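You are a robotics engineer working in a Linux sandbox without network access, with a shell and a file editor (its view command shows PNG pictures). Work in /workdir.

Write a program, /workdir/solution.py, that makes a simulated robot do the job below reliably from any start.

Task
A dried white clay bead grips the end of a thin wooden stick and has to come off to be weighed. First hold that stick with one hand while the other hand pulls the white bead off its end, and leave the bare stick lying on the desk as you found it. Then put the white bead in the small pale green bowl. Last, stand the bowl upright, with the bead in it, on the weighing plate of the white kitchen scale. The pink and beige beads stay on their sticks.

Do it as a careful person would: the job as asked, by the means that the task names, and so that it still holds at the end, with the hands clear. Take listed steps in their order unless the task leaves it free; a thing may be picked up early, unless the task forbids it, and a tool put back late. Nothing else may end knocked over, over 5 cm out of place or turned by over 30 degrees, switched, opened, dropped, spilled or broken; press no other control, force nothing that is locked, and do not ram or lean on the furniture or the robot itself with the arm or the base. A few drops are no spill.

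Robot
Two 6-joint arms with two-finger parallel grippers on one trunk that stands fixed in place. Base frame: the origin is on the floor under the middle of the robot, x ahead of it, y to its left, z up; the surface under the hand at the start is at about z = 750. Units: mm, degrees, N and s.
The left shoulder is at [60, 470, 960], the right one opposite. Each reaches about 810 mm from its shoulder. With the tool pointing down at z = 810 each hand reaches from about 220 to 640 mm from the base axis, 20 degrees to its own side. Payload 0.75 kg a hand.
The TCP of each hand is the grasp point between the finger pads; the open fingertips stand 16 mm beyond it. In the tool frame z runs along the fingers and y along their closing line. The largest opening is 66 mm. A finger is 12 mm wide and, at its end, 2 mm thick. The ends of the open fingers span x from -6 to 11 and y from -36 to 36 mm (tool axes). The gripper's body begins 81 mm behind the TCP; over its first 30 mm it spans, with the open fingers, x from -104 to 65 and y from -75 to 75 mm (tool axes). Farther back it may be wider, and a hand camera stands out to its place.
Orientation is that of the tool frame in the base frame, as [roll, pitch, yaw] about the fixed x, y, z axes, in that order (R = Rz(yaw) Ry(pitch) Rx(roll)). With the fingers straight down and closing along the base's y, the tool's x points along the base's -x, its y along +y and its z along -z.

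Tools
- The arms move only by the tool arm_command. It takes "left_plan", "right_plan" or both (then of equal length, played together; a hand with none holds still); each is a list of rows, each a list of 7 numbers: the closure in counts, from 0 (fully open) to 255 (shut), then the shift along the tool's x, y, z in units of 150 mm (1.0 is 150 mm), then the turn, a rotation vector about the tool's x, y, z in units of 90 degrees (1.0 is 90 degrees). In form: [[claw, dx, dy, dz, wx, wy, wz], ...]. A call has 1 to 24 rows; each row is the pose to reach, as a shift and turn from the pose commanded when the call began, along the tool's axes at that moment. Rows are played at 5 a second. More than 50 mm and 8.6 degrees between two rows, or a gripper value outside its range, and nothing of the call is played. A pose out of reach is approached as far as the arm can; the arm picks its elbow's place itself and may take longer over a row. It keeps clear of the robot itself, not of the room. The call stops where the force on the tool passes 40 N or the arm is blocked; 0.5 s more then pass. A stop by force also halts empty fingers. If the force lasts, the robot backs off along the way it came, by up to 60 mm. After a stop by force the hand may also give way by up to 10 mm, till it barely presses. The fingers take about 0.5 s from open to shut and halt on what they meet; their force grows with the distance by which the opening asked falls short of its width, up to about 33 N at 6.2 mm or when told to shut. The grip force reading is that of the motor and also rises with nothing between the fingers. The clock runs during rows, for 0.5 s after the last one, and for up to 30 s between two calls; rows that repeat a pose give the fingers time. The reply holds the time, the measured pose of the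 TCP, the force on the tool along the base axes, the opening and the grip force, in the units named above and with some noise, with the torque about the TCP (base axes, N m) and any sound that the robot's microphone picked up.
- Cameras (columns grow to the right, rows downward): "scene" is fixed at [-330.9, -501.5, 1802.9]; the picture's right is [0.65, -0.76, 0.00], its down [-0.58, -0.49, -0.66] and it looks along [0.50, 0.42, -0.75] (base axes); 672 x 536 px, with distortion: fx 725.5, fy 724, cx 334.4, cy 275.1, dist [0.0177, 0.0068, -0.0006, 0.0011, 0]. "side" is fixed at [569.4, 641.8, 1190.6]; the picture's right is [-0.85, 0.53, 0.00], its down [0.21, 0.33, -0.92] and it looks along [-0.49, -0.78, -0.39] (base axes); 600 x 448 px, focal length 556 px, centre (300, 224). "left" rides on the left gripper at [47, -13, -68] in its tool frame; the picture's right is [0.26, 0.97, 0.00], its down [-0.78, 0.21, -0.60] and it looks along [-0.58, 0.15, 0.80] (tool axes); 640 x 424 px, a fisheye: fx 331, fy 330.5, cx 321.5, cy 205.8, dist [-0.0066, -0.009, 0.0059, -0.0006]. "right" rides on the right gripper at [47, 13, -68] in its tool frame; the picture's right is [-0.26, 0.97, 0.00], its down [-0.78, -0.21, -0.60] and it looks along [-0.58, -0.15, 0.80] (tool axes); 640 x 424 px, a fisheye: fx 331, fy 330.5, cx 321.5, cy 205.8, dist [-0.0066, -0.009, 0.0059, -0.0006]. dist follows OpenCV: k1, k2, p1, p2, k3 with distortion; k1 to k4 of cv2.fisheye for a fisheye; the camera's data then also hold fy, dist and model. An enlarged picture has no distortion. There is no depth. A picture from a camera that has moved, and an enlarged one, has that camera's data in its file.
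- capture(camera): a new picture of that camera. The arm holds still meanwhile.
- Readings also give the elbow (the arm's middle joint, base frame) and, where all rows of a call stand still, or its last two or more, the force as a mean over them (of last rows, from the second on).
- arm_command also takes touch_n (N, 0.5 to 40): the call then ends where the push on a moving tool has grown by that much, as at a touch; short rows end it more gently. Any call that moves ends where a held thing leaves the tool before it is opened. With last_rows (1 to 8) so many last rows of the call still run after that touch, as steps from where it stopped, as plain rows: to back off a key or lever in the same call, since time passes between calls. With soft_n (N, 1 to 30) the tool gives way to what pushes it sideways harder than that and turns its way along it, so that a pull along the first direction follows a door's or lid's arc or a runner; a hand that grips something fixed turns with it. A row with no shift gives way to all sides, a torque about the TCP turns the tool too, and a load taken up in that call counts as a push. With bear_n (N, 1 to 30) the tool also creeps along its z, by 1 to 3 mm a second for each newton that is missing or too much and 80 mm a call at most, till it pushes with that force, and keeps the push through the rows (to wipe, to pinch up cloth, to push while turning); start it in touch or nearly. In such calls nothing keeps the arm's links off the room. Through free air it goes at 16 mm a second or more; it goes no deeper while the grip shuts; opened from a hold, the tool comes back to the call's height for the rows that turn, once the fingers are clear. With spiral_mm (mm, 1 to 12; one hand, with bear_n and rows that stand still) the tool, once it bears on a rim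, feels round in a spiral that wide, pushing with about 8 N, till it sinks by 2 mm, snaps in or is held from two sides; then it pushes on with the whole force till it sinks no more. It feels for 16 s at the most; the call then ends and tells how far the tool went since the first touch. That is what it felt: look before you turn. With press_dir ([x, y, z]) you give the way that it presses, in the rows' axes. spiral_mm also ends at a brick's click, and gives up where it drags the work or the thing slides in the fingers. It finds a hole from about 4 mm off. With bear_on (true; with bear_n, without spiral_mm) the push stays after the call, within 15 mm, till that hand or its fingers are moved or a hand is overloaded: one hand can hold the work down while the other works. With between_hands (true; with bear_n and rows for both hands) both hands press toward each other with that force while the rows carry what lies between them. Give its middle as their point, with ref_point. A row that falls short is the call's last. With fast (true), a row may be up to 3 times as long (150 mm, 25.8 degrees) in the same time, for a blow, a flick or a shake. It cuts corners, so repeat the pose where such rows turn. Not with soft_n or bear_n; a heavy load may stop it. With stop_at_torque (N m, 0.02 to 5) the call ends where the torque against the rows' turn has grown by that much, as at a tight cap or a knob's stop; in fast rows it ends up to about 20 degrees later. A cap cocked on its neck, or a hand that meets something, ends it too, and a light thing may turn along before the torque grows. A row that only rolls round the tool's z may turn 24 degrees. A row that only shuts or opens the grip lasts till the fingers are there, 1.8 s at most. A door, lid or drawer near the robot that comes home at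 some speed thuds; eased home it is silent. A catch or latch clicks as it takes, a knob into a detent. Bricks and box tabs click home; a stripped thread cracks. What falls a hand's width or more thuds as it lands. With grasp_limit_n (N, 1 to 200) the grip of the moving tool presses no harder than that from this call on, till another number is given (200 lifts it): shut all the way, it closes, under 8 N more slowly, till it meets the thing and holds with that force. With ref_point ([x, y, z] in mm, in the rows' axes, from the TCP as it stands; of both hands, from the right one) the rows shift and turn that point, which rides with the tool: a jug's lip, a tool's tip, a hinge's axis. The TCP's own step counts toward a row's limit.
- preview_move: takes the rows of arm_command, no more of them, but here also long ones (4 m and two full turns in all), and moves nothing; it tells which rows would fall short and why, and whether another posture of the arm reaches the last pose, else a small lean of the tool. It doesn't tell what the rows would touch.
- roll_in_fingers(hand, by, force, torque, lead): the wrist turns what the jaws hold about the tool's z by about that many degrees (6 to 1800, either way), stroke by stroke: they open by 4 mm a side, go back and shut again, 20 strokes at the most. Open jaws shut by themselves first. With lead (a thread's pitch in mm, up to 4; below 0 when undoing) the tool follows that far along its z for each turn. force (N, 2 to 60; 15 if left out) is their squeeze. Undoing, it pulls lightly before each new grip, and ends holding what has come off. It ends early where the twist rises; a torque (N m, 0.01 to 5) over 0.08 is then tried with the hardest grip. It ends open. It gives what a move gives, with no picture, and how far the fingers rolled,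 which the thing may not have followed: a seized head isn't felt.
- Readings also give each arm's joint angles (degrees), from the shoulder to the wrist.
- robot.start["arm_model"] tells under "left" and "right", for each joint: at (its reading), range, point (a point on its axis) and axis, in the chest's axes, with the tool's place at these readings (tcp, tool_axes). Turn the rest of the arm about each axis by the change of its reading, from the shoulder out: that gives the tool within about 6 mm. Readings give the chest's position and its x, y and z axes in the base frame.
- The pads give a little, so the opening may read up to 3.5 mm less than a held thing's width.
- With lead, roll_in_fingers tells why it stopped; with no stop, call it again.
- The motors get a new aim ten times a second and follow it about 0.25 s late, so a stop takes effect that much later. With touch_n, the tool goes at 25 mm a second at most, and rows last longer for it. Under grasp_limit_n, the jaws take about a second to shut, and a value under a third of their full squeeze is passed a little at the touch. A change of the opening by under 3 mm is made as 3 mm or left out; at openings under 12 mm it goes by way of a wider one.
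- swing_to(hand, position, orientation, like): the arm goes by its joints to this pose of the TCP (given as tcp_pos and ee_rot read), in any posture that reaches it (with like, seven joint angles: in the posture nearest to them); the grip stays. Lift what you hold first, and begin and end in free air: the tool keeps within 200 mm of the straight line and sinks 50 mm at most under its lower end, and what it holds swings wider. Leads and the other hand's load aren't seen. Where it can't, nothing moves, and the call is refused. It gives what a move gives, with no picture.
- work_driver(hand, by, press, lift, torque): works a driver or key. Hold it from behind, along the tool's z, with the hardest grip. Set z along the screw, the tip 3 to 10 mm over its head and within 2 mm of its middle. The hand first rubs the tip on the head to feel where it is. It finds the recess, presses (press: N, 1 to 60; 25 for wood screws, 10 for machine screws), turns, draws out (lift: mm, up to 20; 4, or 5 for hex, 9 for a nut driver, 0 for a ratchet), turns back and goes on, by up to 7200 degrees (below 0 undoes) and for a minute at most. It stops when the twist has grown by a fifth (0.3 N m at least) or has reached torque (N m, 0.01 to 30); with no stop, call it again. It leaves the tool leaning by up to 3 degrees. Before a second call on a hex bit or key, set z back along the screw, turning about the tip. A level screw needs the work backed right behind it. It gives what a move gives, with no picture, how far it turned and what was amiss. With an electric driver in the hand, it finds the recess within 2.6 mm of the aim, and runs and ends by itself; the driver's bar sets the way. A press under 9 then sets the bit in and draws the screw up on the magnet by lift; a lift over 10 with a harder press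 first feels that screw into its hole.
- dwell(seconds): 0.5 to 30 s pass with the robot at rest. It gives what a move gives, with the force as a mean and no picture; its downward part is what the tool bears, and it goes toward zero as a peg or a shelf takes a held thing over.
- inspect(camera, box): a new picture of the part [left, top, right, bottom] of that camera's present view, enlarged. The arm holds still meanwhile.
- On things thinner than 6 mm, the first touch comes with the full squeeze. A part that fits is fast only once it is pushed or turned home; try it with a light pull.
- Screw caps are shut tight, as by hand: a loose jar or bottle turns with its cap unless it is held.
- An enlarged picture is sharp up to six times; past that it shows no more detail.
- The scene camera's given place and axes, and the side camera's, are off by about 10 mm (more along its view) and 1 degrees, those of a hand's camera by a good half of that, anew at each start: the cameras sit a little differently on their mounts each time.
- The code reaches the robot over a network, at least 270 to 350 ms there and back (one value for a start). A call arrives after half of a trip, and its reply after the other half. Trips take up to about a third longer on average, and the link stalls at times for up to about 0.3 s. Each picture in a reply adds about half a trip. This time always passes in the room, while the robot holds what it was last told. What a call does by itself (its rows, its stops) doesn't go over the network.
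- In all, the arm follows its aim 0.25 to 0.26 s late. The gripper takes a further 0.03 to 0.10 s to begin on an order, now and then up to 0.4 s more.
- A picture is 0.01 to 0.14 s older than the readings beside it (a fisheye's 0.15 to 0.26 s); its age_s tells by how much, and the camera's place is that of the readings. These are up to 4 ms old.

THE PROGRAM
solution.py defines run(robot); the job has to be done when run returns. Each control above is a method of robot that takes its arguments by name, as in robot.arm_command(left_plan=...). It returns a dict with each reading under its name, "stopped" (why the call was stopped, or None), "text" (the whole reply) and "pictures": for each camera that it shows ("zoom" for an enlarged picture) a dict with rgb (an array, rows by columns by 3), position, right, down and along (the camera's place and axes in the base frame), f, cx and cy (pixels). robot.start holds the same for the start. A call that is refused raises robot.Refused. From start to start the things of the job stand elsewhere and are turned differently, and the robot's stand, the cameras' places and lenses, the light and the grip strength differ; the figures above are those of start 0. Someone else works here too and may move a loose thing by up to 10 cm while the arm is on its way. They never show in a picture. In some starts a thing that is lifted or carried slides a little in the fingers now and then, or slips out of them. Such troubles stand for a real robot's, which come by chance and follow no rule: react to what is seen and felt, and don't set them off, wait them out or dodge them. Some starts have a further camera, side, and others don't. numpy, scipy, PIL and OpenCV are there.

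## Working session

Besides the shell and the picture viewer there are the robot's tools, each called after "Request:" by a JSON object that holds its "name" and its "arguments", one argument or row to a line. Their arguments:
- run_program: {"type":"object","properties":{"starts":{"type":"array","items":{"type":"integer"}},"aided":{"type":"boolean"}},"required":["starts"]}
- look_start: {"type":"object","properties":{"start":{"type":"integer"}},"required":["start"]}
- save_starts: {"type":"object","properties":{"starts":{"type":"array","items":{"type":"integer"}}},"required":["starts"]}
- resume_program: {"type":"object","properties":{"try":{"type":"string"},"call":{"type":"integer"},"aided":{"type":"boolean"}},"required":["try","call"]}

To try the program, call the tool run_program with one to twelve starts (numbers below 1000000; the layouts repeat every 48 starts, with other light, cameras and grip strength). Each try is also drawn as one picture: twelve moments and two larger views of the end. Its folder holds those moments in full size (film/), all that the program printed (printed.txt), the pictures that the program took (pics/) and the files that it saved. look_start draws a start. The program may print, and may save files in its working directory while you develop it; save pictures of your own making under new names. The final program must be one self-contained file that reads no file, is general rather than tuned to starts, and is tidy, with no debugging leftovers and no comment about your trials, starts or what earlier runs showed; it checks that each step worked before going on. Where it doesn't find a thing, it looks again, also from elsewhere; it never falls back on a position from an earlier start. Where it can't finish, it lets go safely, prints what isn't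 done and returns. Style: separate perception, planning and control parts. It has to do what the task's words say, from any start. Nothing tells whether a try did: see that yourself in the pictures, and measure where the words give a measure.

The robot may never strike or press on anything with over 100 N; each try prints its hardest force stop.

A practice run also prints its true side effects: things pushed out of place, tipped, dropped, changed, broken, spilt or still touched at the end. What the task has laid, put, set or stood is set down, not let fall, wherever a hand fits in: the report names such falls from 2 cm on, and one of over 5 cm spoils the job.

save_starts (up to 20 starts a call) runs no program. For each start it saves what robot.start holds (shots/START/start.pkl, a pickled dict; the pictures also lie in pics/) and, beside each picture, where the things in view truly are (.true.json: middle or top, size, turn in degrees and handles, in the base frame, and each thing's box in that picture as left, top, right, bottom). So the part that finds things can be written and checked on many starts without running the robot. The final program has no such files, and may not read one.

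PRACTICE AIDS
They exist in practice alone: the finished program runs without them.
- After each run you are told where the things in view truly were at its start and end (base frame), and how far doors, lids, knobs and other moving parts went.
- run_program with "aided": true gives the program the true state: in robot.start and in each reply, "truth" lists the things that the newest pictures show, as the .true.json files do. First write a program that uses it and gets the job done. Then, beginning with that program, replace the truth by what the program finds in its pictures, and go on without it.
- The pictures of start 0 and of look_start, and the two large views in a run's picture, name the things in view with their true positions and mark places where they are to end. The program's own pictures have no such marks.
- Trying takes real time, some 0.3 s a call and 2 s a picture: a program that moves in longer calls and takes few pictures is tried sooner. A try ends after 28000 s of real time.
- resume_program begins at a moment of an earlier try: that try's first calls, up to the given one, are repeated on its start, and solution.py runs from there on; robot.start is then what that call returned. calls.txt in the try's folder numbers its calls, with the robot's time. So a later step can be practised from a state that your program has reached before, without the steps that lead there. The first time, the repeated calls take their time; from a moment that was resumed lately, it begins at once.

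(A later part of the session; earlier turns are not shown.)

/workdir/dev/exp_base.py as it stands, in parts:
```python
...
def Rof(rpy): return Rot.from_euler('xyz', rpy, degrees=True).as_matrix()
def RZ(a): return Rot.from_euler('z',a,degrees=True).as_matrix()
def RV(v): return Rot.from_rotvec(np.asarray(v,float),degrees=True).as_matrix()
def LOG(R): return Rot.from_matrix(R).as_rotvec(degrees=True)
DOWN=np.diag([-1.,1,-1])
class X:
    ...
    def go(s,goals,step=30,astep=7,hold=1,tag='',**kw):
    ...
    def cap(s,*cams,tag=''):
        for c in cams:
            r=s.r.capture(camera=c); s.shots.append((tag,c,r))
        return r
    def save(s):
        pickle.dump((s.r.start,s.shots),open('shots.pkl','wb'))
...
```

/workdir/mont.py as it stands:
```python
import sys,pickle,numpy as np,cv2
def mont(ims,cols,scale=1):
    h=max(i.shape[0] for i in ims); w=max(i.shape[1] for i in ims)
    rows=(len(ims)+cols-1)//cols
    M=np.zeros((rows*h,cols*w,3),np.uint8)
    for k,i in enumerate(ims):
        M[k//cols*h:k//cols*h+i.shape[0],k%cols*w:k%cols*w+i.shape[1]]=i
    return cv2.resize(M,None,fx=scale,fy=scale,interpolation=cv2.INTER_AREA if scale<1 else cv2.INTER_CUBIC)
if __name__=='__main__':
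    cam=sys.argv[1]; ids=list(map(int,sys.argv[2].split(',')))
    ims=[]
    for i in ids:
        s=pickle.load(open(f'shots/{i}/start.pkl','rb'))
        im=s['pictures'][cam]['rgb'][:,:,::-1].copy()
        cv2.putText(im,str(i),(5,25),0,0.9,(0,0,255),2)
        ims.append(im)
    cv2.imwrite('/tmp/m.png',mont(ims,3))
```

View /tmp/m.png

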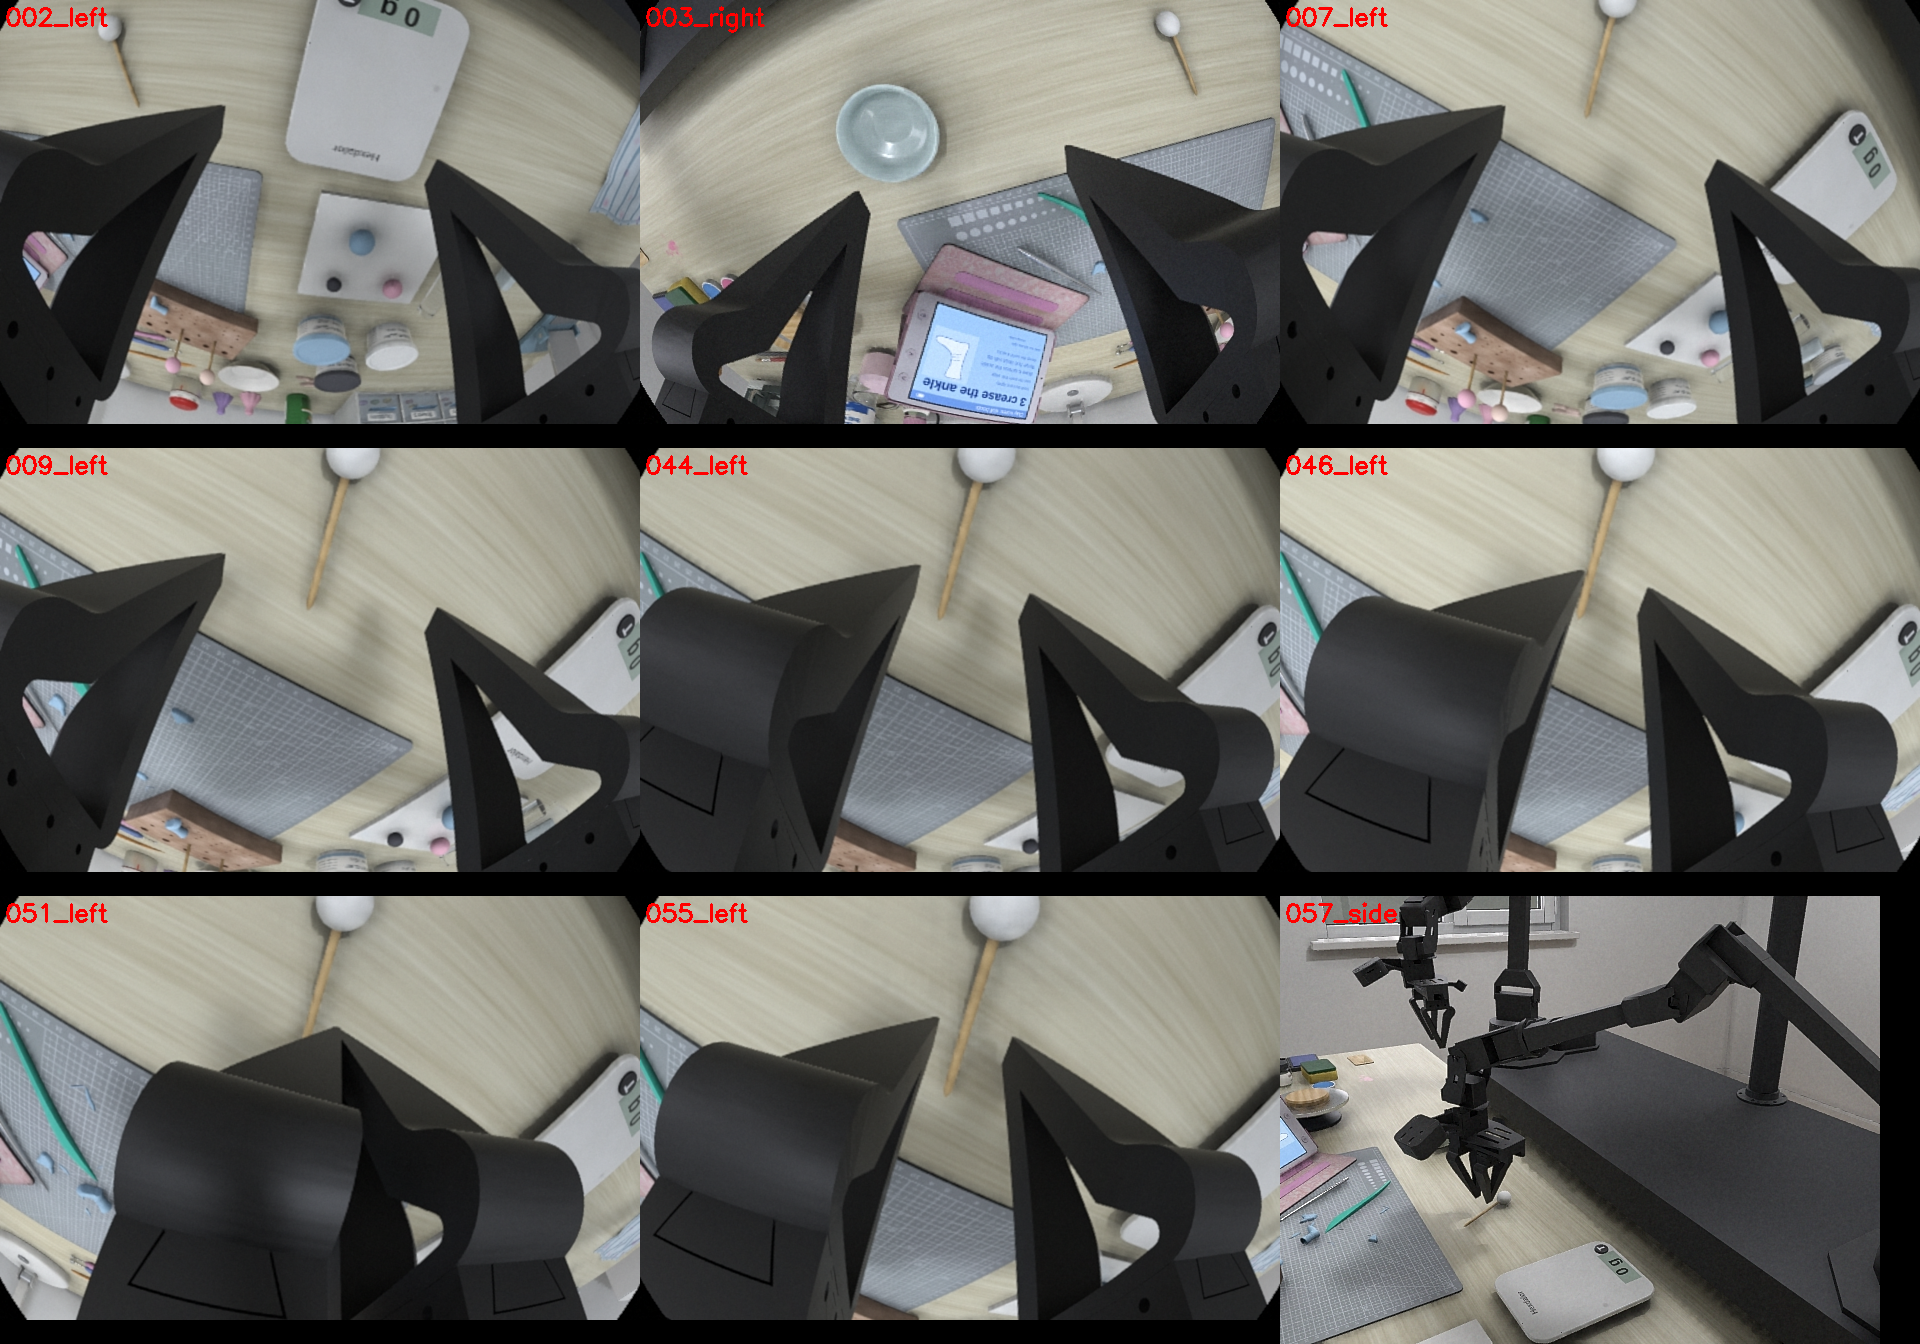

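```bash
cd /workdir; cat >> dev/exp_base.py <<'E'
class Kin:
    def __init__(s,start,h):
        m=start['arm_model'][h]; use=[0,1,3,4,5,6]; s.use=use
        C=np.array(start['chest axes'],float).T; c=np.array([0,0,960.])
        s.q0=np.array(m['at'])[use]; s.rng=np.array(m['range'])[use]
        s.pt=np.array(m['point'])[use]@C.T+c; s.ax=np.array(m['axis'])[use]@C.T; s.ax/=np.linalg.norm(s.ax,axis=1)[:,None]
        s.p0=C@np.array(m['tcp'])+c; s.R0=Rot.from_matrix(C@np.array(m['tool_axes']).T).as_matrix()
    def fk(s,q,jac=False):
        R=np.eye(3); t=np.zeros(3); A=[];P=[]
        for a,p,d in zip(s.ax,s.pt,np.asarray(q)-s.q0):
            A.append(R@a); P.append(R@p+t)
            Q=cv2.Rodrigues(a*np.radians(d))[0]; t=t+R@(p-Q@p); R=R@Q
        p=R@s.p0+t; R=R@s.R0
        if not jac: return p,R
        A=np.array(A); J=np.vstack([np.cross(A,p-np.array(P)).T*np.pi/180,A.T])
        return p,R,J
    def ik(s,p,R,q):
        q=np.array(q,float); W=np.array([1,1,1,4,4,4.])
        for i in range(60):
            p1,R1,J=s.fk(q,True); e=np.r_[p-p1,LOG(R@R1.T)]*W; J=J*W[:,None]
            if np.linalg.norm(e)<0.01: break
            d=np.linalg.solve(J.T@J+0.01*np.eye(6),J.T@e); q=np.clip(q+d*min(1,15/np.abs(d).max()),s.rng[:,0],s.rng[:,1])
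        return q,np.linalg.norm(e)
E
cat > /tmp/a.py <<'E'
exec(open('/workdir/dev/exp_base.py').read())
st,sh=pickle.load(open('/workdir/runs/004_start0/shots.pkl','rb'))
print([t for t in sh[2][2]['truth']][:4])
for h in('left','right'):
    K=Kin(st,h); print(K.fk(np.zeros(6)), K.fk([0,0,90,0,0,0]))
K=Kin(st,'left')
np.set_printoptions(precision=2)
for q,p,r in [([53.1, 11.9, 97.1, 0.2, 71.7, 52.8],[300.7, 148.5, 944.0],[179.6, -0.5, 179.8]),([60.6, 52.5,  57.8, 0.0, 68.6, 82.7],[334.6, -17.0, 791.2],[-179.0, 0.2, -157.9])]:
    print(K.fk(q)[0]-p,LOG(K.fk(q)[1]@Rof(r).T),K.ik(np.array(p),Rof(r),q))
E
python3 /tmp/a.py
```

```text
[{'name': 'white bead stick', 'centre': [333.0, -14.0, 756.0], 'size': [4.0, 4.0, 79.0], 'yaw': -90.0, 'tilt': 84, 'foot_top_z': [749.0, 762.0]}, {'name': 'white clay bead', 'centre': [296.0, -29.0, 760.0], 'size': [21.0, 21.0, 23.0], 'yaw': -90.0, 'tilt': 84, 'foot_top_z': [746.0, 774.0]}, {'name': 'bead bowl', 'top': [319.0, -279.0, 757.0], 'size': [41.0, 41.0], 'yaw': 56.0}, {'name': 'bead bowl', 'centre': [319.0, -279.0, 767.0], 'size': [84.0, 82.0, 33.0], 'yaw': 56.0, 'tilt': 0, 'foot_top_z': [750.0, 783.0]}]
(array([ 119.5,  470. , 1759.7]), array([[ 1.,  0., -0.],
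       [-0.,  1., -0.],
       [ 0.,  0.,  1.]])) (array([ 619.3,  470. , 1260.1]), array([[ 0., -0.,  1.],
       [-0.,  1.,  0.],
       [-1., -0.,  0.]]))
(array([ 119.5, -470. , 1759.8]), array([[ 1., -0., -0.],
       [ 0.,  1., -0.],
       [ 0.,  0.,  1.]])) (array([ 619.3, -470. , 1260.1]), array([[ 0.,  0.,  1.],
       [ 0.,  1., -0.],
       [-1.,  0.,  0.]]))
[-0.19  0.14 -0.09] [0.04 0.02 0.01] (array([53.09, 11.91, 97.07,  0.2 , 71.67, 52.77]), np.float64(0.00018865959864706417))
[ 0.13 -0.41  0.44] [-0.1  -0.02  0.05] (array([60.6 , 52.52, 57.86, -0.03, 68.62, 82.66]), np.float64(0.0004324279290793019))
```

```bash
cd /workdir; cat dev/exp_base.py > solution.py; cat >> solution.py <<'E'
def run(robot):
    x=X(robot); rng=np.random.default_rng(0); log=[]
    x.show=lambda *a:None
    K={h:Kin(robot.start,h) for h in x.claw}
    base={'left':np.array([300,150,900.]),'right':np.array([300,-200,900.])}
    def rec(tag): log.append((tag,dict(x.cmd),{k:v for k,v in x.last.items() if k not in('pictures','truth','text')}))
    rec('start')
    x.go({h:(base[h],DOWN) for h in base}); rec('go')
    q={h:K[h].ik(base[h],DOWN,K[h].q0)[0] for h in base}
    for j in range(6):
        for d in [0.5]*5+[-0.5]*7+[0.5]*2:
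            for h in q: q[h][j]+=d
            x.go({h:K[h].fk(q[h]) for h in q},tag=''); rec('j%d'%j)
    for i in range(40):
        g={}
        for h,s in(('left',1),('right',-1)):
            for _ in range(100):
                p=np.array([rng.uniform(260,400),s*rng.uniform(130,280),rng.uniform(850,930)])
                R=RV([rng.uniform(-25,25),rng.uniform(-15,15),0])@RZ(rng.uniform(-40,40))@DOWN
                if K[h].ik(p,R,q[h])[1]<0.1: break
            g[h]=(p,R)
        x.go(g); rec('rand')
        if i%4==0:
            x.last=robot.dwell(seconds=1); rec('dwell')
        if i%5==0: x.cap('left','right',tag=len(log)-1)
    pickle.dump(log,open('log.pkl','wb'))
    x.save()
E
```

```text
(no output)
```

Request:
{"name": "run_program", "arguments": {
  "starts": [0,1]
}}

```text
start 0: the program ran to its end; ended at 235 s after 151 calls; force stops 0; side effects: none; picture: runs/005_start0/film.png
truly, at the start (base frame, mm): white bead stick middle [333.0, -14.0, 756.0], turned -90.0 degrees; white clay bead middle [296.0, -29.0, 760.0], turned -90.0 degrees; bead bowl top [319.0, -279.0, 757.0], turned 56.0 degrees; bead bowl middle [319.0, -279.0, 767.0], turned 56.0 degrees; kitchen scale pan top [328.0, 200.0, 768.0], turned -90.0 degrees; tablet next key middle [557.0, -368.0, 852.0], slid to -0.0 (shut 0.0, open 1.0); tablet back key middle [545.0, -356.0, 827.0], slid to -0.0 (shut 0.0, open 1.0); tablet power key middle [527.0, -337.0, 787.0], slid to -0.0 (shut 0.0, open 1.0); white tablet middle [608.0, -294.0, 818.0], turned -136.0 degrees; tablet holder middle [611.0, -297.0, 817.0], turned to 0.1 degrees (shut 0.0, open -45.0); pointed clay offcut middle [485.0, -29.0, 755.0]; kitchen scale tare button middle [247.0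, 161.0, 769.0], slid to -0.0 (shut 0.0, open 2.0); tablet case stand middle [624.0, -311.0, 794.0], turned to 0.0 degrees (shut 0.0, open -40.0); clay trimming middle [455.0, -94.0, 754.0], turned -90.0 degrees; kitchen scale middle [310.0, 200.0, 759.0], turned -90.0 degrees; lamp head middle [652.0, -190.0, 1115.0], turned to 15.0 degrees (shut 0.0, open 30.0)
truly, at the end (base frame, mm): white bead stick middle [333.0, -14.0, 756.0], turned -90.0 degrees; white clay bead middle [296.0, -29.0, 760.0], turned -90.0 degrees; bead bowl top [319.0, -279.0, 757.0], turned 56.0 degrees; bead bowl middle [319.0, -279.0, 767.0], turned 56.0 degrees; kitchen scale pan top [328.0, 200.0, 768.0], turned -90.0 degrees; kitchen scale middle [310.0, 200.0, 759.0], turned -90.0 degrees; kitchen scale tare button middle [247.0, 161.0, 769.0], slid to -0.0 (shut 0.0, open 2.0); blue clay ball middle [465.0, 235.0, 769.0]; white work tile middle [495.0, 260.0, 753.0], turned -88.0 degrees; clear clay roller middle [495.0, 363.0, 762.0], turned -89.0 degrees; pink clay ball middle [530.0, 295.0, 768.0]; black clay ball middle [538.0, 225.0, 765.0]; clear rolling paddle middle [465.0, 445.0, 767.0], turned -94.0 degrees; clay trimming middle [455.0, -94.0, 754.0], turned -90.0 degrees; green modelling tool middle [483.0, -128.0, 756.0], turned 37.0 degrees; tablet power key middle [527.0, -337.0, 787.0], slid to -0.0 (shut 0.0, open 1.0)
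truly, parts that move: tablet next key slides from 0 (shut) to 1 (open) mm: -0 at the start, -0 to -0 on the way, -0 at the end; tablet back key slides from 0 (shut) to 1 (open) mm: -0 at the start, -0 to -0 on the way, -0 at the end; tablet power key slides from 0 (shut) to 1 (open) mm: -0 at the start, -0 to -0 on the way, -0 at the end; tablet holder turns from 0 (shut) to -45 (open) degrees: 0.1 at the start, 0.1 to 0.1 on the way, 0.1 at the end; kitchen scale tare button slides from 0 (shut) to 2 (open) mm: -0 at the start, -0 to -0 on the way, -0 at the end; tablet case stand turns from 0 (shut) to -40 (open) degrees: 0 at the start, 0 to 0 on the way, 0 at the end; lamp head turns from 0 (shut) to 30 (open) degrees: 15 at the start, 15 to 15 on the way, 15 at the end

start 1: the program ran to its end; ended at 243 s after 151 calls; force stops 0; side effects: none; picture: runs/005_start1/film.png
truly, at the start (base frame, mm): white bead stick middle [333.0, 36.0, 756.0], turned -90.0 degrees; white clay bead middle [296.0, 21.0, 760.0], turned -90.0 degrees; bead bowl top [227.0, -106.0, 757.0], turned 165.0 degrees; bead bowl middle [227.0, -106.0, 767.0], turned 165.0 degrees; kitchen scale pan top [328.0, 250.0, 768.0], turned -90.0 degrees; kitchen scale tare button middle [247.0, 211.0, 769.0], slid to -0.0 (shut 0.0, open 2.0); kitchen scale middle [310.0, 250.0, 759.0], turned -90.0 degrees; blue clay ball middle [465.0, 285.0, 769.0]; clay trimming middle [455.0, -44.0, 754.0], turned -90.0 degrees; green modelling tool middle [483.0, -78.0, 756.0], turned 37.0 degrees; white work tile middle [495.0, 310.0, 753.0], turned -88.0 degrees; black clay ball middle [538.0, 275.0, 765.0]; lamp head middle [652.0, -140.0, 1115.0], turned to 15.0 degrees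 (shut 0.0, open 30.0); pink clay ball middle [530.0, 345.0, 768.0]; steel detail rod middle [544.0, -120.0, 756.0], turned 36.0 degrees; smooth clay boot middle [613.0, 61.0, 783.0]
truly, at the end (base frame, mm): white bead stick middle [333.0, 36.0, 756.0], turned -90.0 degrees; white clay bead middle [296.0, 21.0, 760.0], turned -90.0 degrees; bead bowl top [227.0, -106.0, 757.0], turned 165.0 degrees; bead bowl middle [227.0, -106.0, 767.0], turned 165.0 degrees; kitchen scale pan top [328.0, 250.0, 768.0], turned -90.0 degrees; kitchen scale middle [310.0, 250.0, 759.0], turned -90.0 degrees; kitchen scale tare button middle [247.0, 211.0, 769.0], slid to -0.0 (shut 0.0, open 2.0); blue clay ball middle [465.0, 285.0, 769.0]; white work tile middle [495.0, 310.0, 753.0], turned -88.0 degrees; black clay ball middle [538.0, 275.0, 765.0]; pink clay ball middle [530.0, 345.0, 768.0]; clear clay roller middle [495.0, 413.0, 762.0], turned -89.0 degrees; tablet power key middle [527.0, -287.0, 787.0], slid to -0.0 (shut 0.0, open 1.0); clear rolling paddle middle [465.0, 495.0, 767.0], turned -94.0 degrees; pointed clay offcut middle [485.0, 21.0, 755.0]; tablet back key middle [545.0, -306.0, 827.0], slid to -0.0 (shut 0.0, open 1.0)
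truly, parts that move: kitchen scale tare button slides from 0 (shut) to 2 (open) mm: -0 at the start, -0 to -0 on the way, -0 at the end; lamp head turns from 0 (shut) to 30 (open) degrees: 15 at the start, 15 to 15 on the way, 15 at the end; tablet back key slides from 0 (shut) to 1 (open) mm: -0 at the start, -0 to -0 on the way, -0 at the end; tablet next key slides from 0 (shut) to 1 (open) mm: -0 at the start, -0 to -0 on the way, -0 at the end; tablet power key slides from 0 (shut) to 1 (open) mm: -0 at the start, -0 to -0 on the way, -0 at the end; tablet holder turns from 0 (shut) to -45 (open) degrees: 0.1 at the start, 0.1 to 0.1 on the way, 0.1 at the end; turntable plate turns from 0 (shut) to 360 (open) degrees: -0 at the start, -0 to -0 on the way, -0 at the end
```

```bash
cd /workdir; cat > /tmp/a.py <<'E'
exec(open('/workdir/dev/exp_base.py').read())
np.set_printoptions(precision=2)
U=[0,1,3,4,5,6]
for run in ('005_start0','005_start1'):
  st,sh=pickle.load(open(f'/workdir/runs/{run}/shots.pkl','rb')); log=pickle.load(open(f'/workdir/runs/{run}/log.pkl','rb'))
  for h in('left','right'):
    K=Kin(st,h); rows=[]
    for tag,cmd,r in log:
        qm=np.array(r[h+'_joint angles'])[U]; qc=K.ik(*cmd[h],qm)[0]
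        qi=K.ik(np.array(r[h+'_tcp_pos']),Rof(r[h+'_ee_rot']),qm)[0]
        J=K.fk(qi,True)[2]; Jm=np.vstack([J[:3]*180/np.pi/1000,J[3:]])
        tau=Jm.T@np.r_[r[h+'_force'],r[h+'_ft_torque']]
        rows.append((tag,qc,qi,tau))
    if run[-1]=='0' and h=='left':
      for j in range(6):
        R=[r for r in rows if r[0]=='j%d'%j]
        print(j,'err',np.array([r[2][j]-r[1][j] for r in R])); print('  tau',np.array([r[3][j] for r in R]))
    R=[(rows[i][1]-rows[i-1][1],rows[i][2]-rows[i][1],rows[i][3]) for i in range(1,len(rows)) if rows[i][0]=='rand']
    D,E,T=map(np.array,zip(*R))
    print(run,h)
    for j in range(6):
        up=D[:,j]>3; dn=D[:,j]<-3
        k=np.polyfit(np.radians(E[:,j]),T[:,j],1)
        print(' j',j,'up %.2f±%.2f dn %.2f±%.2f'%(E[up,j].mean(),E[up,j].std(),E[dn,j].mean(),E[dn,j].std()),'kp',k,'res %.2f'%np.std(T[:,j]-np.polyval(k,np.radians(E[:,j]))))
    print(' dwell drift',np.abs([rows[i][2]-rows[i-1][2] for i in range(len(rows)) if rows[i][0]=='dwell']).max(0))
E
python3 /tmp/a.py
```

```text
0 err [-0.16 -0.25 -0.23 -0.03 -0.08  0.16  0.15 -0.15  0.08  0.19  0.15  0.24 -0.13 -0.16]
  tau [-0.04  0.03 -0.51 -0.59 -0.04  0.1   0.32  0.41 -0.17  0.26  0.43  0.32 -0.31 -0.48]
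1 err [ 0.07 -0.46 -0.59 -0.65 -0.72 -0.22  0.34  0.8   1.01  0.88  0.73  0.96  0.4  -0.09]
  tau [ 0.97  0.84  0.69  0.52 -0.6  -0.82 -0.74  0.28  0.61  0.97  0.79  0.94  1.07  0.68]
2 err [-0.37 -0.33 -0.15 -0.2  -0.27  0.22  0.31  0.31  0.26  0.5   0.25  0.48 -0.01 -0.08]
  tau [-2.84 -2.53 -3.57 -1.25 -0.25  2.28  3.92  3.81  3.5   3.63  3.51  3.59 -2.79 -2.93]
3 err [-0.07 -0.17 -0.09 -0.27  0.1   0.13  0.3   0.55  0.11  0.61  0.23  0.08 -0.11 -0.11]
  tau [-0.1  -0.15 -0.04  0.05  0.15  0.12  0.02  0.36 -0.09  0.35 -0.08  0.13 -0.1  -0.15]
4 err [-0.74 -0.38 -0.8  -0.54 -0.04 -0.19  0.34  0.38  0.23  0.15  0.07 -0.02 -0.54 -0.62]
  tau [-0.18 -0.14 -1.26  0.16  1.56  0.01  1.46  0.92  0.59  0.45  0.39 -0.44 -1.39 -1.64]
5 err [-0.2  -0.35 -0.5  -0.2  -0.44  0.07  0.24 -0.14  0.1   0.3   0.02  0.1  -0.47 -0.18]
  tau [-0.01 -0.01  0.04 -0.02 -0.01  0.01  0.03  0.04  0.07  0.04  0.09  0.05  0.03 -0.01]
005_start0 left
 j 0 up -0.23±0.15 dn -0.07±0.17 kp [14.3  -0.19] res 0.58
 j 1 up -1.05±0.14 dn 0.80±0.35 kp [-11.44   0.5 ] res 0.62
 j 2 up -0.14±0.18 dn 0.71±0.27 kp [443.84  -2.02] res 2.06
 j 3 up 0.46±0.26 dn 0.47±0.21 kp [5.96 0.02] res 0.25
 j 4 up -0.57±0.23 dn -0.05±0.25 kp [-86.73  -0.58] res 2.56
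 j 5 up -0.32±0.26 dn -0.35±0.34 kp [ 1.3 -0. ] res 0.04
 dwell drift [0.11 0.2  0.21 0.12 0.31 0.12]
005_start0 right
 j 0 up 0.10±0.12 dn 0.33±0.11 kp [102.29  -0.51] res 0.62
 j 1 up -0.79±0.24 dn 1.01±0.27 kp [13.12  0.3 ] res 1.55
 j 2 up -0.30±0.21 dn 0.72±0.31 kp [388.7   -1.23] res 2.20
 j 3 up -0.62±0.31 dn -0.32±0.25 kp [4.21 0.12] res 0.28
 j 4 up -0.29±0.20 dn 0.07±0.26 kp [-260.36   -0.55] res 1.92
 j 5 up 0.26±0.36 dn 0.60±0.36 kp [0.31 0.  ] res 0.06
 dwell drift [0.09 0.3  0.43 0.36 0.25 0.18]
005_start1 left
 j 0 up -0.25±0.16 dn 0.01±0.21 kp [38.46 -0.05] res 0.59
 j 1 up -0.64±0.19 dn 1.12±0.30 kp [-16.33   0.59] res 0.64
 j 2 up -0.29±0.26 dn 0.47±0.27 kp [434.87  -0.61] res 2.60
 j 3 up 0.10±0.20 dn 0.31±0.26 kp [-0.91  0.13] res 0.23
 j 4 up -0.49±0.17 dn 0.03±0.33 kp [-49.48  -0.35] res 2.63
 j 5 up -0.37±0.28 dn -0.18±0.33 kp [-1.3  -0.01] res 0.05
 dwell drift [0.07 0.14 0.22 0.05 0.11 0.18]
005_start1 right
 j 0 up -0.04±0.13 dn 0.16±0.13 kp [50.37 -0.19] res 0.63
 j 1 up -0.76±0.23 dn 0.83±0.38 kp [14.98  0.29] res 1.50
 j 2 up -0.13±0.24 dn 0.76±0.34 kp [408.78  -2.11] res 2.63
 j 3 up 0.48±0.20 dn 0.62±0.25 kp [-9.5   0.17] res 0.33
 j 4 up -0.37±0.20 dn 0.04±0.30 kp [-147.34   -0.42] res 2.14
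 j 5 up -0.32±0.32 dn 0.02±0.29 kp [1.3 0. ] res 0.05
 dwell drift [0.05 0.09 0.19 0.24 0.18 0.18]
```

```bash
cd /workdir; cat > /tmp/a.py <<'E'
exec(open('/workdir/dev/exp_base.py').read())
np.set_printoptions(precision=2)
U=[0,1,3,4,5,6]
for run in ('005_start0','005_start1'):
  st,sh=pickle.load(open(f'/workdir/runs/{run}/shots.pkl','rb')); log=pickle.load(open(f'/workdir/runs/{run}/log.pkl','rb'))
  for h in('left','right'):
    K=Kin(st,h); rows=[]
    for tag,cmd,r in log:
        qm=np.array(r[h+'_joint angles'])[U]; qc=K.ik(*cmd[h],qm)[0]
        p,R=K.fk(qm)
        rows.append((tag,qc,qm,np.r_[p-r[h+'_tcp_pos'],LOG(R@Rof(r[h+'_ee_rot']).T)],np.r_[r[h+'_tcp_pos'],r[h+'_ee_rot']]))
    if run[-1]=='0' and h=='left':
      for j in range(6):
        R=[r for r in rows if r[0]=='j%d'%j]
        print(j,'err',np.array([r[2][j]-r[1][j] for r in R]))
      for r in [r for r in rows if r[0]=='j5'][:8]: print(r[2],r[4])
    R=[(rows[i][1]-rows[i-1][1],rows[i][2]-rows[i][1],rows[i][3]) for i in range(1,len(rows)) if rows[i][0]=='rand']
    D,E,T=map(np.array,zip(*R))
    print(run,h,'fk-read',T.mean(0),T.std(0))
    print(' | '.join('%.2f±%.2f %.2f±%.2f'%(E[D[:,j]>3,j].mean(),E[D[:,j]>3,j].std(),E[D[:,j]<-3,j].mean(),E[D[:,j]<-3,j].std()) for j in range(6)))
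    print(' dwell drift',np.abs([rows[i][2]-rows[i-1][2] for i in range(len(rows)) if rows[i][0]=='dwell']).max(0))
E
python3 /tmp/a.py
```

```text
0 err [-0.12 -0.22 -0.22 -0.02 -0.02  0.18  0.18 -0.12  0.08  0.18  0.18  0.18 -0.12 -0.12]
1 err [ 0.03 -0.47 -0.67 -0.67 -0.77 -0.17  0.33  0.73  1.03  0.93  0.73  0.93  0.43 -0.07]
2 err [-0.37 -0.37 -0.17 -0.17 -0.27  0.23  0.33  0.33  0.33  0.53  0.33  0.53  0.03 -0.07]
3 err [-0.04 -0.14 -0.14 -0.34  0.06  0.16  0.26  0.56  0.16  0.66  0.26  0.06 -0.14 -0.14]
4 err [-0.69 -0.39 -0.8  -0.49 -0.09 -0.19  0.31  0.31  0.21  0.21  0.11  0.01 -0.6  -0.6 ]
5 err [-0.15 -0.45 -0.45 -0.15 -0.35  0.15  0.35 -0.05  0.15  0.35 -0.05  0.15 -0.35 -0.15]
[ 53.1  14.2 102.7   0.2  62.5  53.4] [ 299.9  149.   900.7 -179.4    0.2 -179.6]
[ 53.1  14.2 102.7   0.2  62.6  53.6] [ 299.8  149.2  900.6 -179.5    0.2 -179.3]
[ 53.1  14.2 102.8   0.2  62.7  54.1] [ 299.8  149.6  900.6 -179.6    0.1 -178.9]
[ 53.1  14.2 102.8   0.2  62.8  54.9] [ 299.6  149.9  900.6 -179.6    0.1 -178.1]
[ 53.1  14.2 102.8   0.2  62.8  55.2] [ 299.5  150.3  900.6 -179.7    0.  -177.8]
[ 53.1  14.2 102.8   0.2  62.7  55.2] [ 299.8  150.   900.6 -179.6    0.1 -177.8]
[ 53.1  14.2 102.8   0.2  62.9  54.9] [ 299.5  150.5  900.6 -179.7    0.  -178.1]
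[ 53.1  14.2 102.8   0.2  62.7  54. ] [ 299.7  150.2  900.6 -179.6    0.1 -179. ]
005_start0 left fk-read [-0.03 -0.01  0.02 -0.01 -0.01 -0.  ] [0.24 0.27 0.27 0.05 0.04 0.05]
-0.22±0.15 -0.07±0.18 | -1.06±0.14 0.78±0.35 | -0.12±0.18 0.71±0.27 | 0.47±0.25 0.47±0.19 | -0.58±0.23 -0.07±0.24 | -0.33±0.26 -0.36±0.35
 dwell drift [0.1 0.2 0.2 0.1 0.2 0. ]
005_start0 right fk-read [ 0.05  0.02 -0.02  0.02 -0.01 -0.01] [0.25 0.25 0.29 0.04 0.05 0.05]
0.10±0.12 0.31±0.12 | -0.81±0.25 1.02±0.29 | -0.31±0.22 0.73±0.30 | -0.61±0.31 -0.31±0.25 | -0.32±0.18 0.06±0.28 | 0.27±0.38 0.60±0.34
 dwell drift [0.1 0.3 0.4 0.3 0.3 0.1]
005_start1 left fk-read [-0.03 -0.09  0.14 -0.   -0.01 -0.  ] [0.25 0.26 0.23 0.04 0.05 0.05]
-0.23±0.17 0.03±0.20 | -0.65±0.18 1.10±0.30 | -0.28±0.25 0.45±0.25 | 0.10±0.19 0.29±0.26 | -0.46±0.14 0.04±0.33 | -0.38±0.29 -0.14±0.34
 dwell drift [0.1 0.1 0.2 0.1 0.1 0.2]
005_start1 right fk-read [-0.03 -0.08 -0.02 -0.01  0.01 -0.01] [0.26 0.24 0.19 0.04 0.04 0.03]
-0.04±0.14 0.14±0.14 | -0.76±0.23 0.82±0.37 | -0.12±0.24 0.75±0.34 | 0.47±0.20 0.62±0.25 | -0.37±0.19 0.05±0.30 | -0.30±0.33 0.02±0.30
 dwell drift [0.1 0.1 0.2 0.2 0.1 0.2]
```

```bash
cd /workdir; cat >> dev/exp_base.py <<'E'
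class Cam:
    def __init__(s,pic):
        s.rgb=pic['rgb']; s.c=np.array(pic['position'],float)
        s.R=Rot.from_matrix(np.array([pic['right'],pic['down'],pic['along']],float).T).as_matrix()
        s.K=np.array([[pic['f'],0,pic['cx']],[0,pic.get('fy',pic['f']),pic['cy']],[0,0,1.]])
        s.fish=pic.get('model')=='fisheye'; s.d=np.array(pic.get('dist',np.zeros(5)),float)
    def proj(s,P):
        v=(np.asarray(P,float)-s.c)@s.R; x,y,z=v[...,0],v[...,1],v[...,2]; k=s.d
        if s.fish:
            r=np.hypot(x,y)+1e-9; t=np.arctan2(r,z); t2=t*t
            g=t*(1+t2*(k[0]+t2*(k[1]+t2*(k[2]+t2*k[3]))))/r; x,y=x*g,y*g
        else:
            z=np.maximum(z,1e-3); x,y=x/z,y/z; r2=np.minimum(x*x+y*y,2); g=1+r2*(k[0]+r2*(k[1]+r2*k[4]))
            x,y=x*g+2*k[2]*x*y+k[3]*(r2+2*x*x),y*g+k[2]*(r2+2*y*y)+2*k[3]*x*y
        return np.stack([x*s.K[0,0]+s.K[0,2],y*s.K[1,1]+s.K[1,2]],-1)
    def ray(s,uv):
        uv=np.asarray(uv,float); a=uv.reshape(-1,1,2)
        n=(cv2.fisheye.undistortPoints(a,s.K,s.d) if s.fish else cv2.undistortPoints(a,s.K,s.d)).reshape(-1,2)
        v=np.c_[n,np.ones(len(n))]@s.R.T; v/=np.linalg.norm(v,axis=1)[:,None]
        return v.reshape(uv.shape[:-1]+(3,))
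E
cat > /tmp/a.py <<'E'
exec(open('/workdir/dev/exp_base.py').read())
import sys; sys.path.insert(0,'/workdir')
from mont import mont
st,sh=pickle.load(open('/workdir/runs/004_start0/shots.pkl','rb'))
ims=[]
for i in (3,5,7,8):
    im=sh[i][2]['pictures']['left']['rgb'][:,:,::-1]
    im=((im/255.)**0.55*255).astype(np.uint8)
    c=cv2.resize(im[80:240,180:480],None,fx=3,fy=3,interpolation=cv2.INTER_CUBIC)
    for u in range(180,480,20): cv2.putText(c,str(u),((u-180)*3,12),0,0.4,(0,0,255)); cv2.line(c,((u-180)*3+1,0),((u-180)*3+1,20),(0,0,255))
    for v in range(100,240,20): cv2.putText(c,str(v),(0,(v-80)*3),0,0.4,(0,0,255)); cv2.line(c,(0,(v-80)*3+1),(20,(v-80)*3+1),(0,0,255))
    ims.append(c); print(sh[i][0])
cv2.imwrite('/tmp/m.png',mont(ims,2))
np.set_printoptions(precision=3)
for i in range(6):
    s=pickle.load(open(f'/workdir/shots/{i}/start.pkl','rb'))
    for h in ('left','right'):
        p=s['pictures'][h]; c=Cam(p); R=Rof(s[h+'_ee_rot']); print(h,R.T@(c.c-s[h+'_tcp_pos']),(R.T@c.R)[:,2],(R.T@c.R)[:,0],p['f'],p['cx'],p['cy'],p['dist'],p['rgb'].shape)
E
python3 /tmp/a.py
```

```text
60
claw128
claw220
claw255
left [ 46.068 -12.753 -67.761] [-0.577  0.152  0.802] [0.257 0.966 0.001] 331.0 321.5 205.8 [-0.007 -0.009  0.006 -0.001] (424, 640, 3)
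right [ 47.787  13.146 -67.65 ] [-0.577 -0.153  0.802] [-0.255  0.967  0.001] 331.0 321.5 205.8 [-0.007 -0.009  0.006 -0.001] (424, 640, 3)
left [ 47.789 -11.53  -67.368] [-0.578  0.153  0.801] [0.256 0.967 0.   ] 331.0 321.5 205.8 [-0.007 -0.009  0.006 -0.001] (424, 640, 3)
right [ 47.932  12.356 -67.806] [-0.577 -0.152  0.802] [-0.256  0.967 -0.001] 331.0 321.5 205.8 [-0.007 -0.009  0.006 -0.001] (424, 640, 3)
left [ 46.471 -11.759 -67.448] [-0.577  0.152  0.803] [ 0.255  0.967 -0.001] 331.0 321.5 205.8 [-0.007 -0.009  0.006 -0.001] (424, 640, 3)
right [ 47.851  12.528 -67.734] [-0.577 -0.153  0.802] [-0.258  0.966 -0.   ] 331.0 321.5 205.8 [-0.007 -0.009  0.006 -0.001] (424, 640, 3)
left [ 47.052 -11.291 -67.674] [-0.576  0.152  0.803] [0.256 0.967 0.001] 331.0 321.5 205.8 [-0.007 -0.009  0.006 -0.001] (424, 640, 3)
right [ 47.953  12.608 -68.057] [-0.576 -0.154  0.803] [-0.256  0.967  0.001] 331.0 321.5 205.8 [-0.007 -0.009  0.006 -0.001] (424, 640, 3)
left [ 46.791 -11.793 -67.621] [-0.579  0.151  0.802] [0.255 0.967 0.002] 331.0 321.5 205.8 [-0.007 -0.009  0.006 -0.001] (424, 640, 3)
right [ 47.745  12.738 -67.747] [-0.578 -0.154  0.801] [-0.258  0.966 -0.   ] 331.0 321.5 205.8 [-0.007 -0.009  0.006 -0.001] (424, 640, 3)
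left [ 48.591 -13.593 -67.625] [-0.579  0.153  0.801] [0.257 0.967 0.001] 331.0 321.5 205.8 [-0.007 -0.009  0.006 -0.001] (424, 640, 3)
right [ 46.654  12.775 -67.618] [-0.578 -0.152  0.802] [-0.256  0.967 -0.001] 331.0 321.5 205.8 [-0.007 -0.009  0.006 -0.001] (424, 640, 3)
```

View /tmp/m.png

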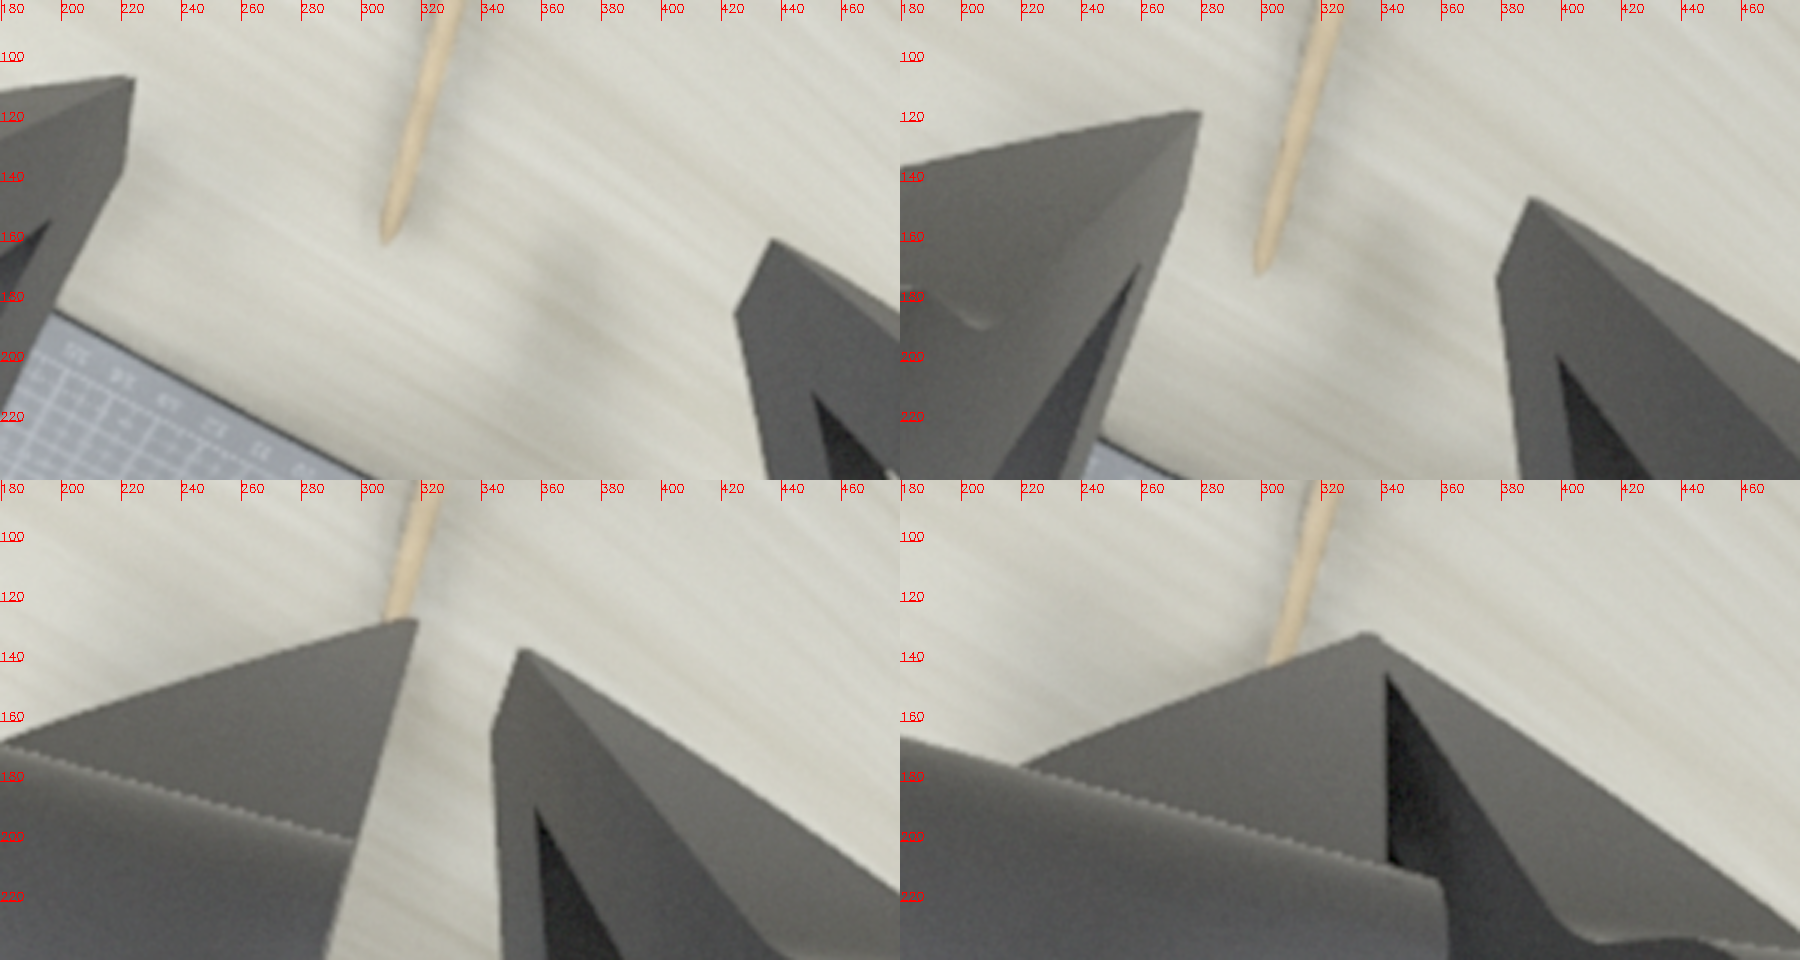

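```bash
cd /workdir; cat > /tmp/a.py <<'E'
exec(open('/workdir/dev/exp_base.py').read())
from scipy.optimize import least_squares
np.set_printoptions(precision=2)
def toolcam(pic,h):
    c=Cam(pic); s=1 if h=='left' else -1
    c.c=np.array([47.3,-12.6*s,-67.7]); r=np.array([0.2565*s,0.9665,0]); a=np.array([-0.5775,0.1528*s,0.802]); a/=np.linalg.norm(a); r-=a*(r@a); r/=np.linalg.norm(r)
    c.R=np.array([r,np.cross(a,r),a]).T; return c
s=pickle.load(open('/workdir/shots/0/start.pkl','rb')); c=toolcam(s['pictures']['left'],'left')
print(c.R.T)
obs={'A':[(-33.05,224,106),(33.05,437,159),(-16.5,280,116.5),(16.5,390,145),(-5.05,319,127),(5.05,353,137)],'B':[(-33.05,221,137),(33.05,424,184),(-16.5,274,148),(16.5,378,172),(5.05,343,163)]}
for k,o in obs.items():
    o=np.array(o); f=lambda x:(c.proj(x[:3]+np.outer(o[:,0]+np.sign(o[:,0])*x[3],[0,1,0]))-o[:,1:]).ravel()
    r=least_squares(f,[0,0,16,0]); print(k,r.x,r.fun)
# corners over all starts
res={'left':[],'right':[]}
for i in range(48):
    s=pickle.load(open(f'/workdir/shots/{i}/start.pkl','rb'))
    for h in res:
        c=toolcam(s['pictures'][h],h); g=c.rgb.max(2); m=(g<0.42*np.percentile(g,75)).astype(np.uint8)
        m=cv2.morphologyEx(m,cv2.MORPH_OPEN,np.ones((3,3)))
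        n,l=cv2.connectedComponents(m); uv=[]
        for sy in(-1,1):
            u,v=c.proj([0,sy*37,-8]).round().astype(int); 
            k=np.bincount(l[v-15:v+15,u-15:u+15].ravel(),minlength=2)[1:].argmax()+1
            pts=np.argwhere(l==k)[:,::-1]; a=c.proj([6,sy*33,16]); pts=pts[np.linalg.norm(pts-a,axis=1)<50]
            if len(pts)==0: break
            d=a-c.proj([0,sy*36,0]); d/=np.linalg.norm(d); d+=[0,-0.5]
            uv.append(pts[(pts@d).argmax()])
        if len(uv)<2: continue
        w=s[h+'_gripper_width']/2
        r=least_squares(lambda x:(c.proj(x+np.array([[0,-w,0],[0,w,0]]))-uv).ravel(),[6,0,16])
        if np.abs(r.fun).max()<3: res[h].append(r.x)
for h in res: a=np.array(res[h]); print(h,len(a),np.median(a,0),a.mean(0),a.std(0),a.min(0),a.max(0))
E
python3 /tmp/a.py
```

```text
[[ 0.26  0.97  0.  ]
 [-0.78  0.21 -0.6 ]
 [-0.58  0.15  0.8 ]]
A [10.99  1.41 20.37  0.15] [-0.01  0.38  0.32 -0.12 -0.16  1.36 -0.32  0.1  -0.16 -0.18  0.44 -1.57]
B [ 0.96  1.44 20.68 -0.04] [ 0.   -0.28  0.06 -0.09  0.09 -0.18 -0.18  0.03  0.    0.53]
left 47 [ 7.97 -0.91 14.91] [ 7.71 -0.57 15.99] [5.93 3.35 5.43] [-3.76 -8.46  1.32] [18.48  6.22 24.63]
right 43 [ 8.81 -0.55 13.61] [ 8.68  0.01 14.44] [3.97 3.6  4.78] [-0.34 -6.84  5.3 ] [17.08  8.91 27.28]
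```

```bash
cd /workdir; cat > dev/tr.py <<'E'
import pickle,json,glob
def load(i):
    s=pickle.load(open(f'/workdir/shots/{i}/start.pkl','rb')); T={}
    for f in glob.glob(f'/workdir/shots/{i}/pics/*.true.json'):
        for t in json.load(open(f))['things']:
            T[t['name']+('' if 'centre' in t else '_top')]=t.get('centre',t.get('top'))
    return s,T
E
cat > /tmp/a.py <<'E'
exec(open('/workdir/dev/exp_base.py').read())
import sys; sys.path[:0]=['/workdir','/workdir/dev']
from mont import mont
from tr import load
ims=[]
xs=np.arange(140,620,2.); ys=np.arange(440,-460,-2.)
Y,X=np.meshgrid(ys,xs[::-1]); P=np.stack([X,Y,np.full_like(X,765)],-1)
for i in range(24):
    s,T=load(i); c=Cam(s['pictures']['scene']); uv=c.proj(P).astype(np.float32)
    im=cv2.remap(c.rgb,uv[...,0],uv[...,1],cv2.INTER_LINEAR)[:,:,::-1].copy()
    for n in('white clay bead','bead bowl','kitchen scale pan_top'):
        p=T[n]; cv2.circle(im,(int((440-p[1])/2),int((618-p[0])/2)),1,(0,0,255),-1)
    cv2.putText(im,str(i),(5,230),0,0.7,(0,0,255),2); ims.append(im)
cv2.imwrite('/tmp/m.png',mont(ims,4))
E
python3 /tmp/a.py
```

```text
(no output)
```

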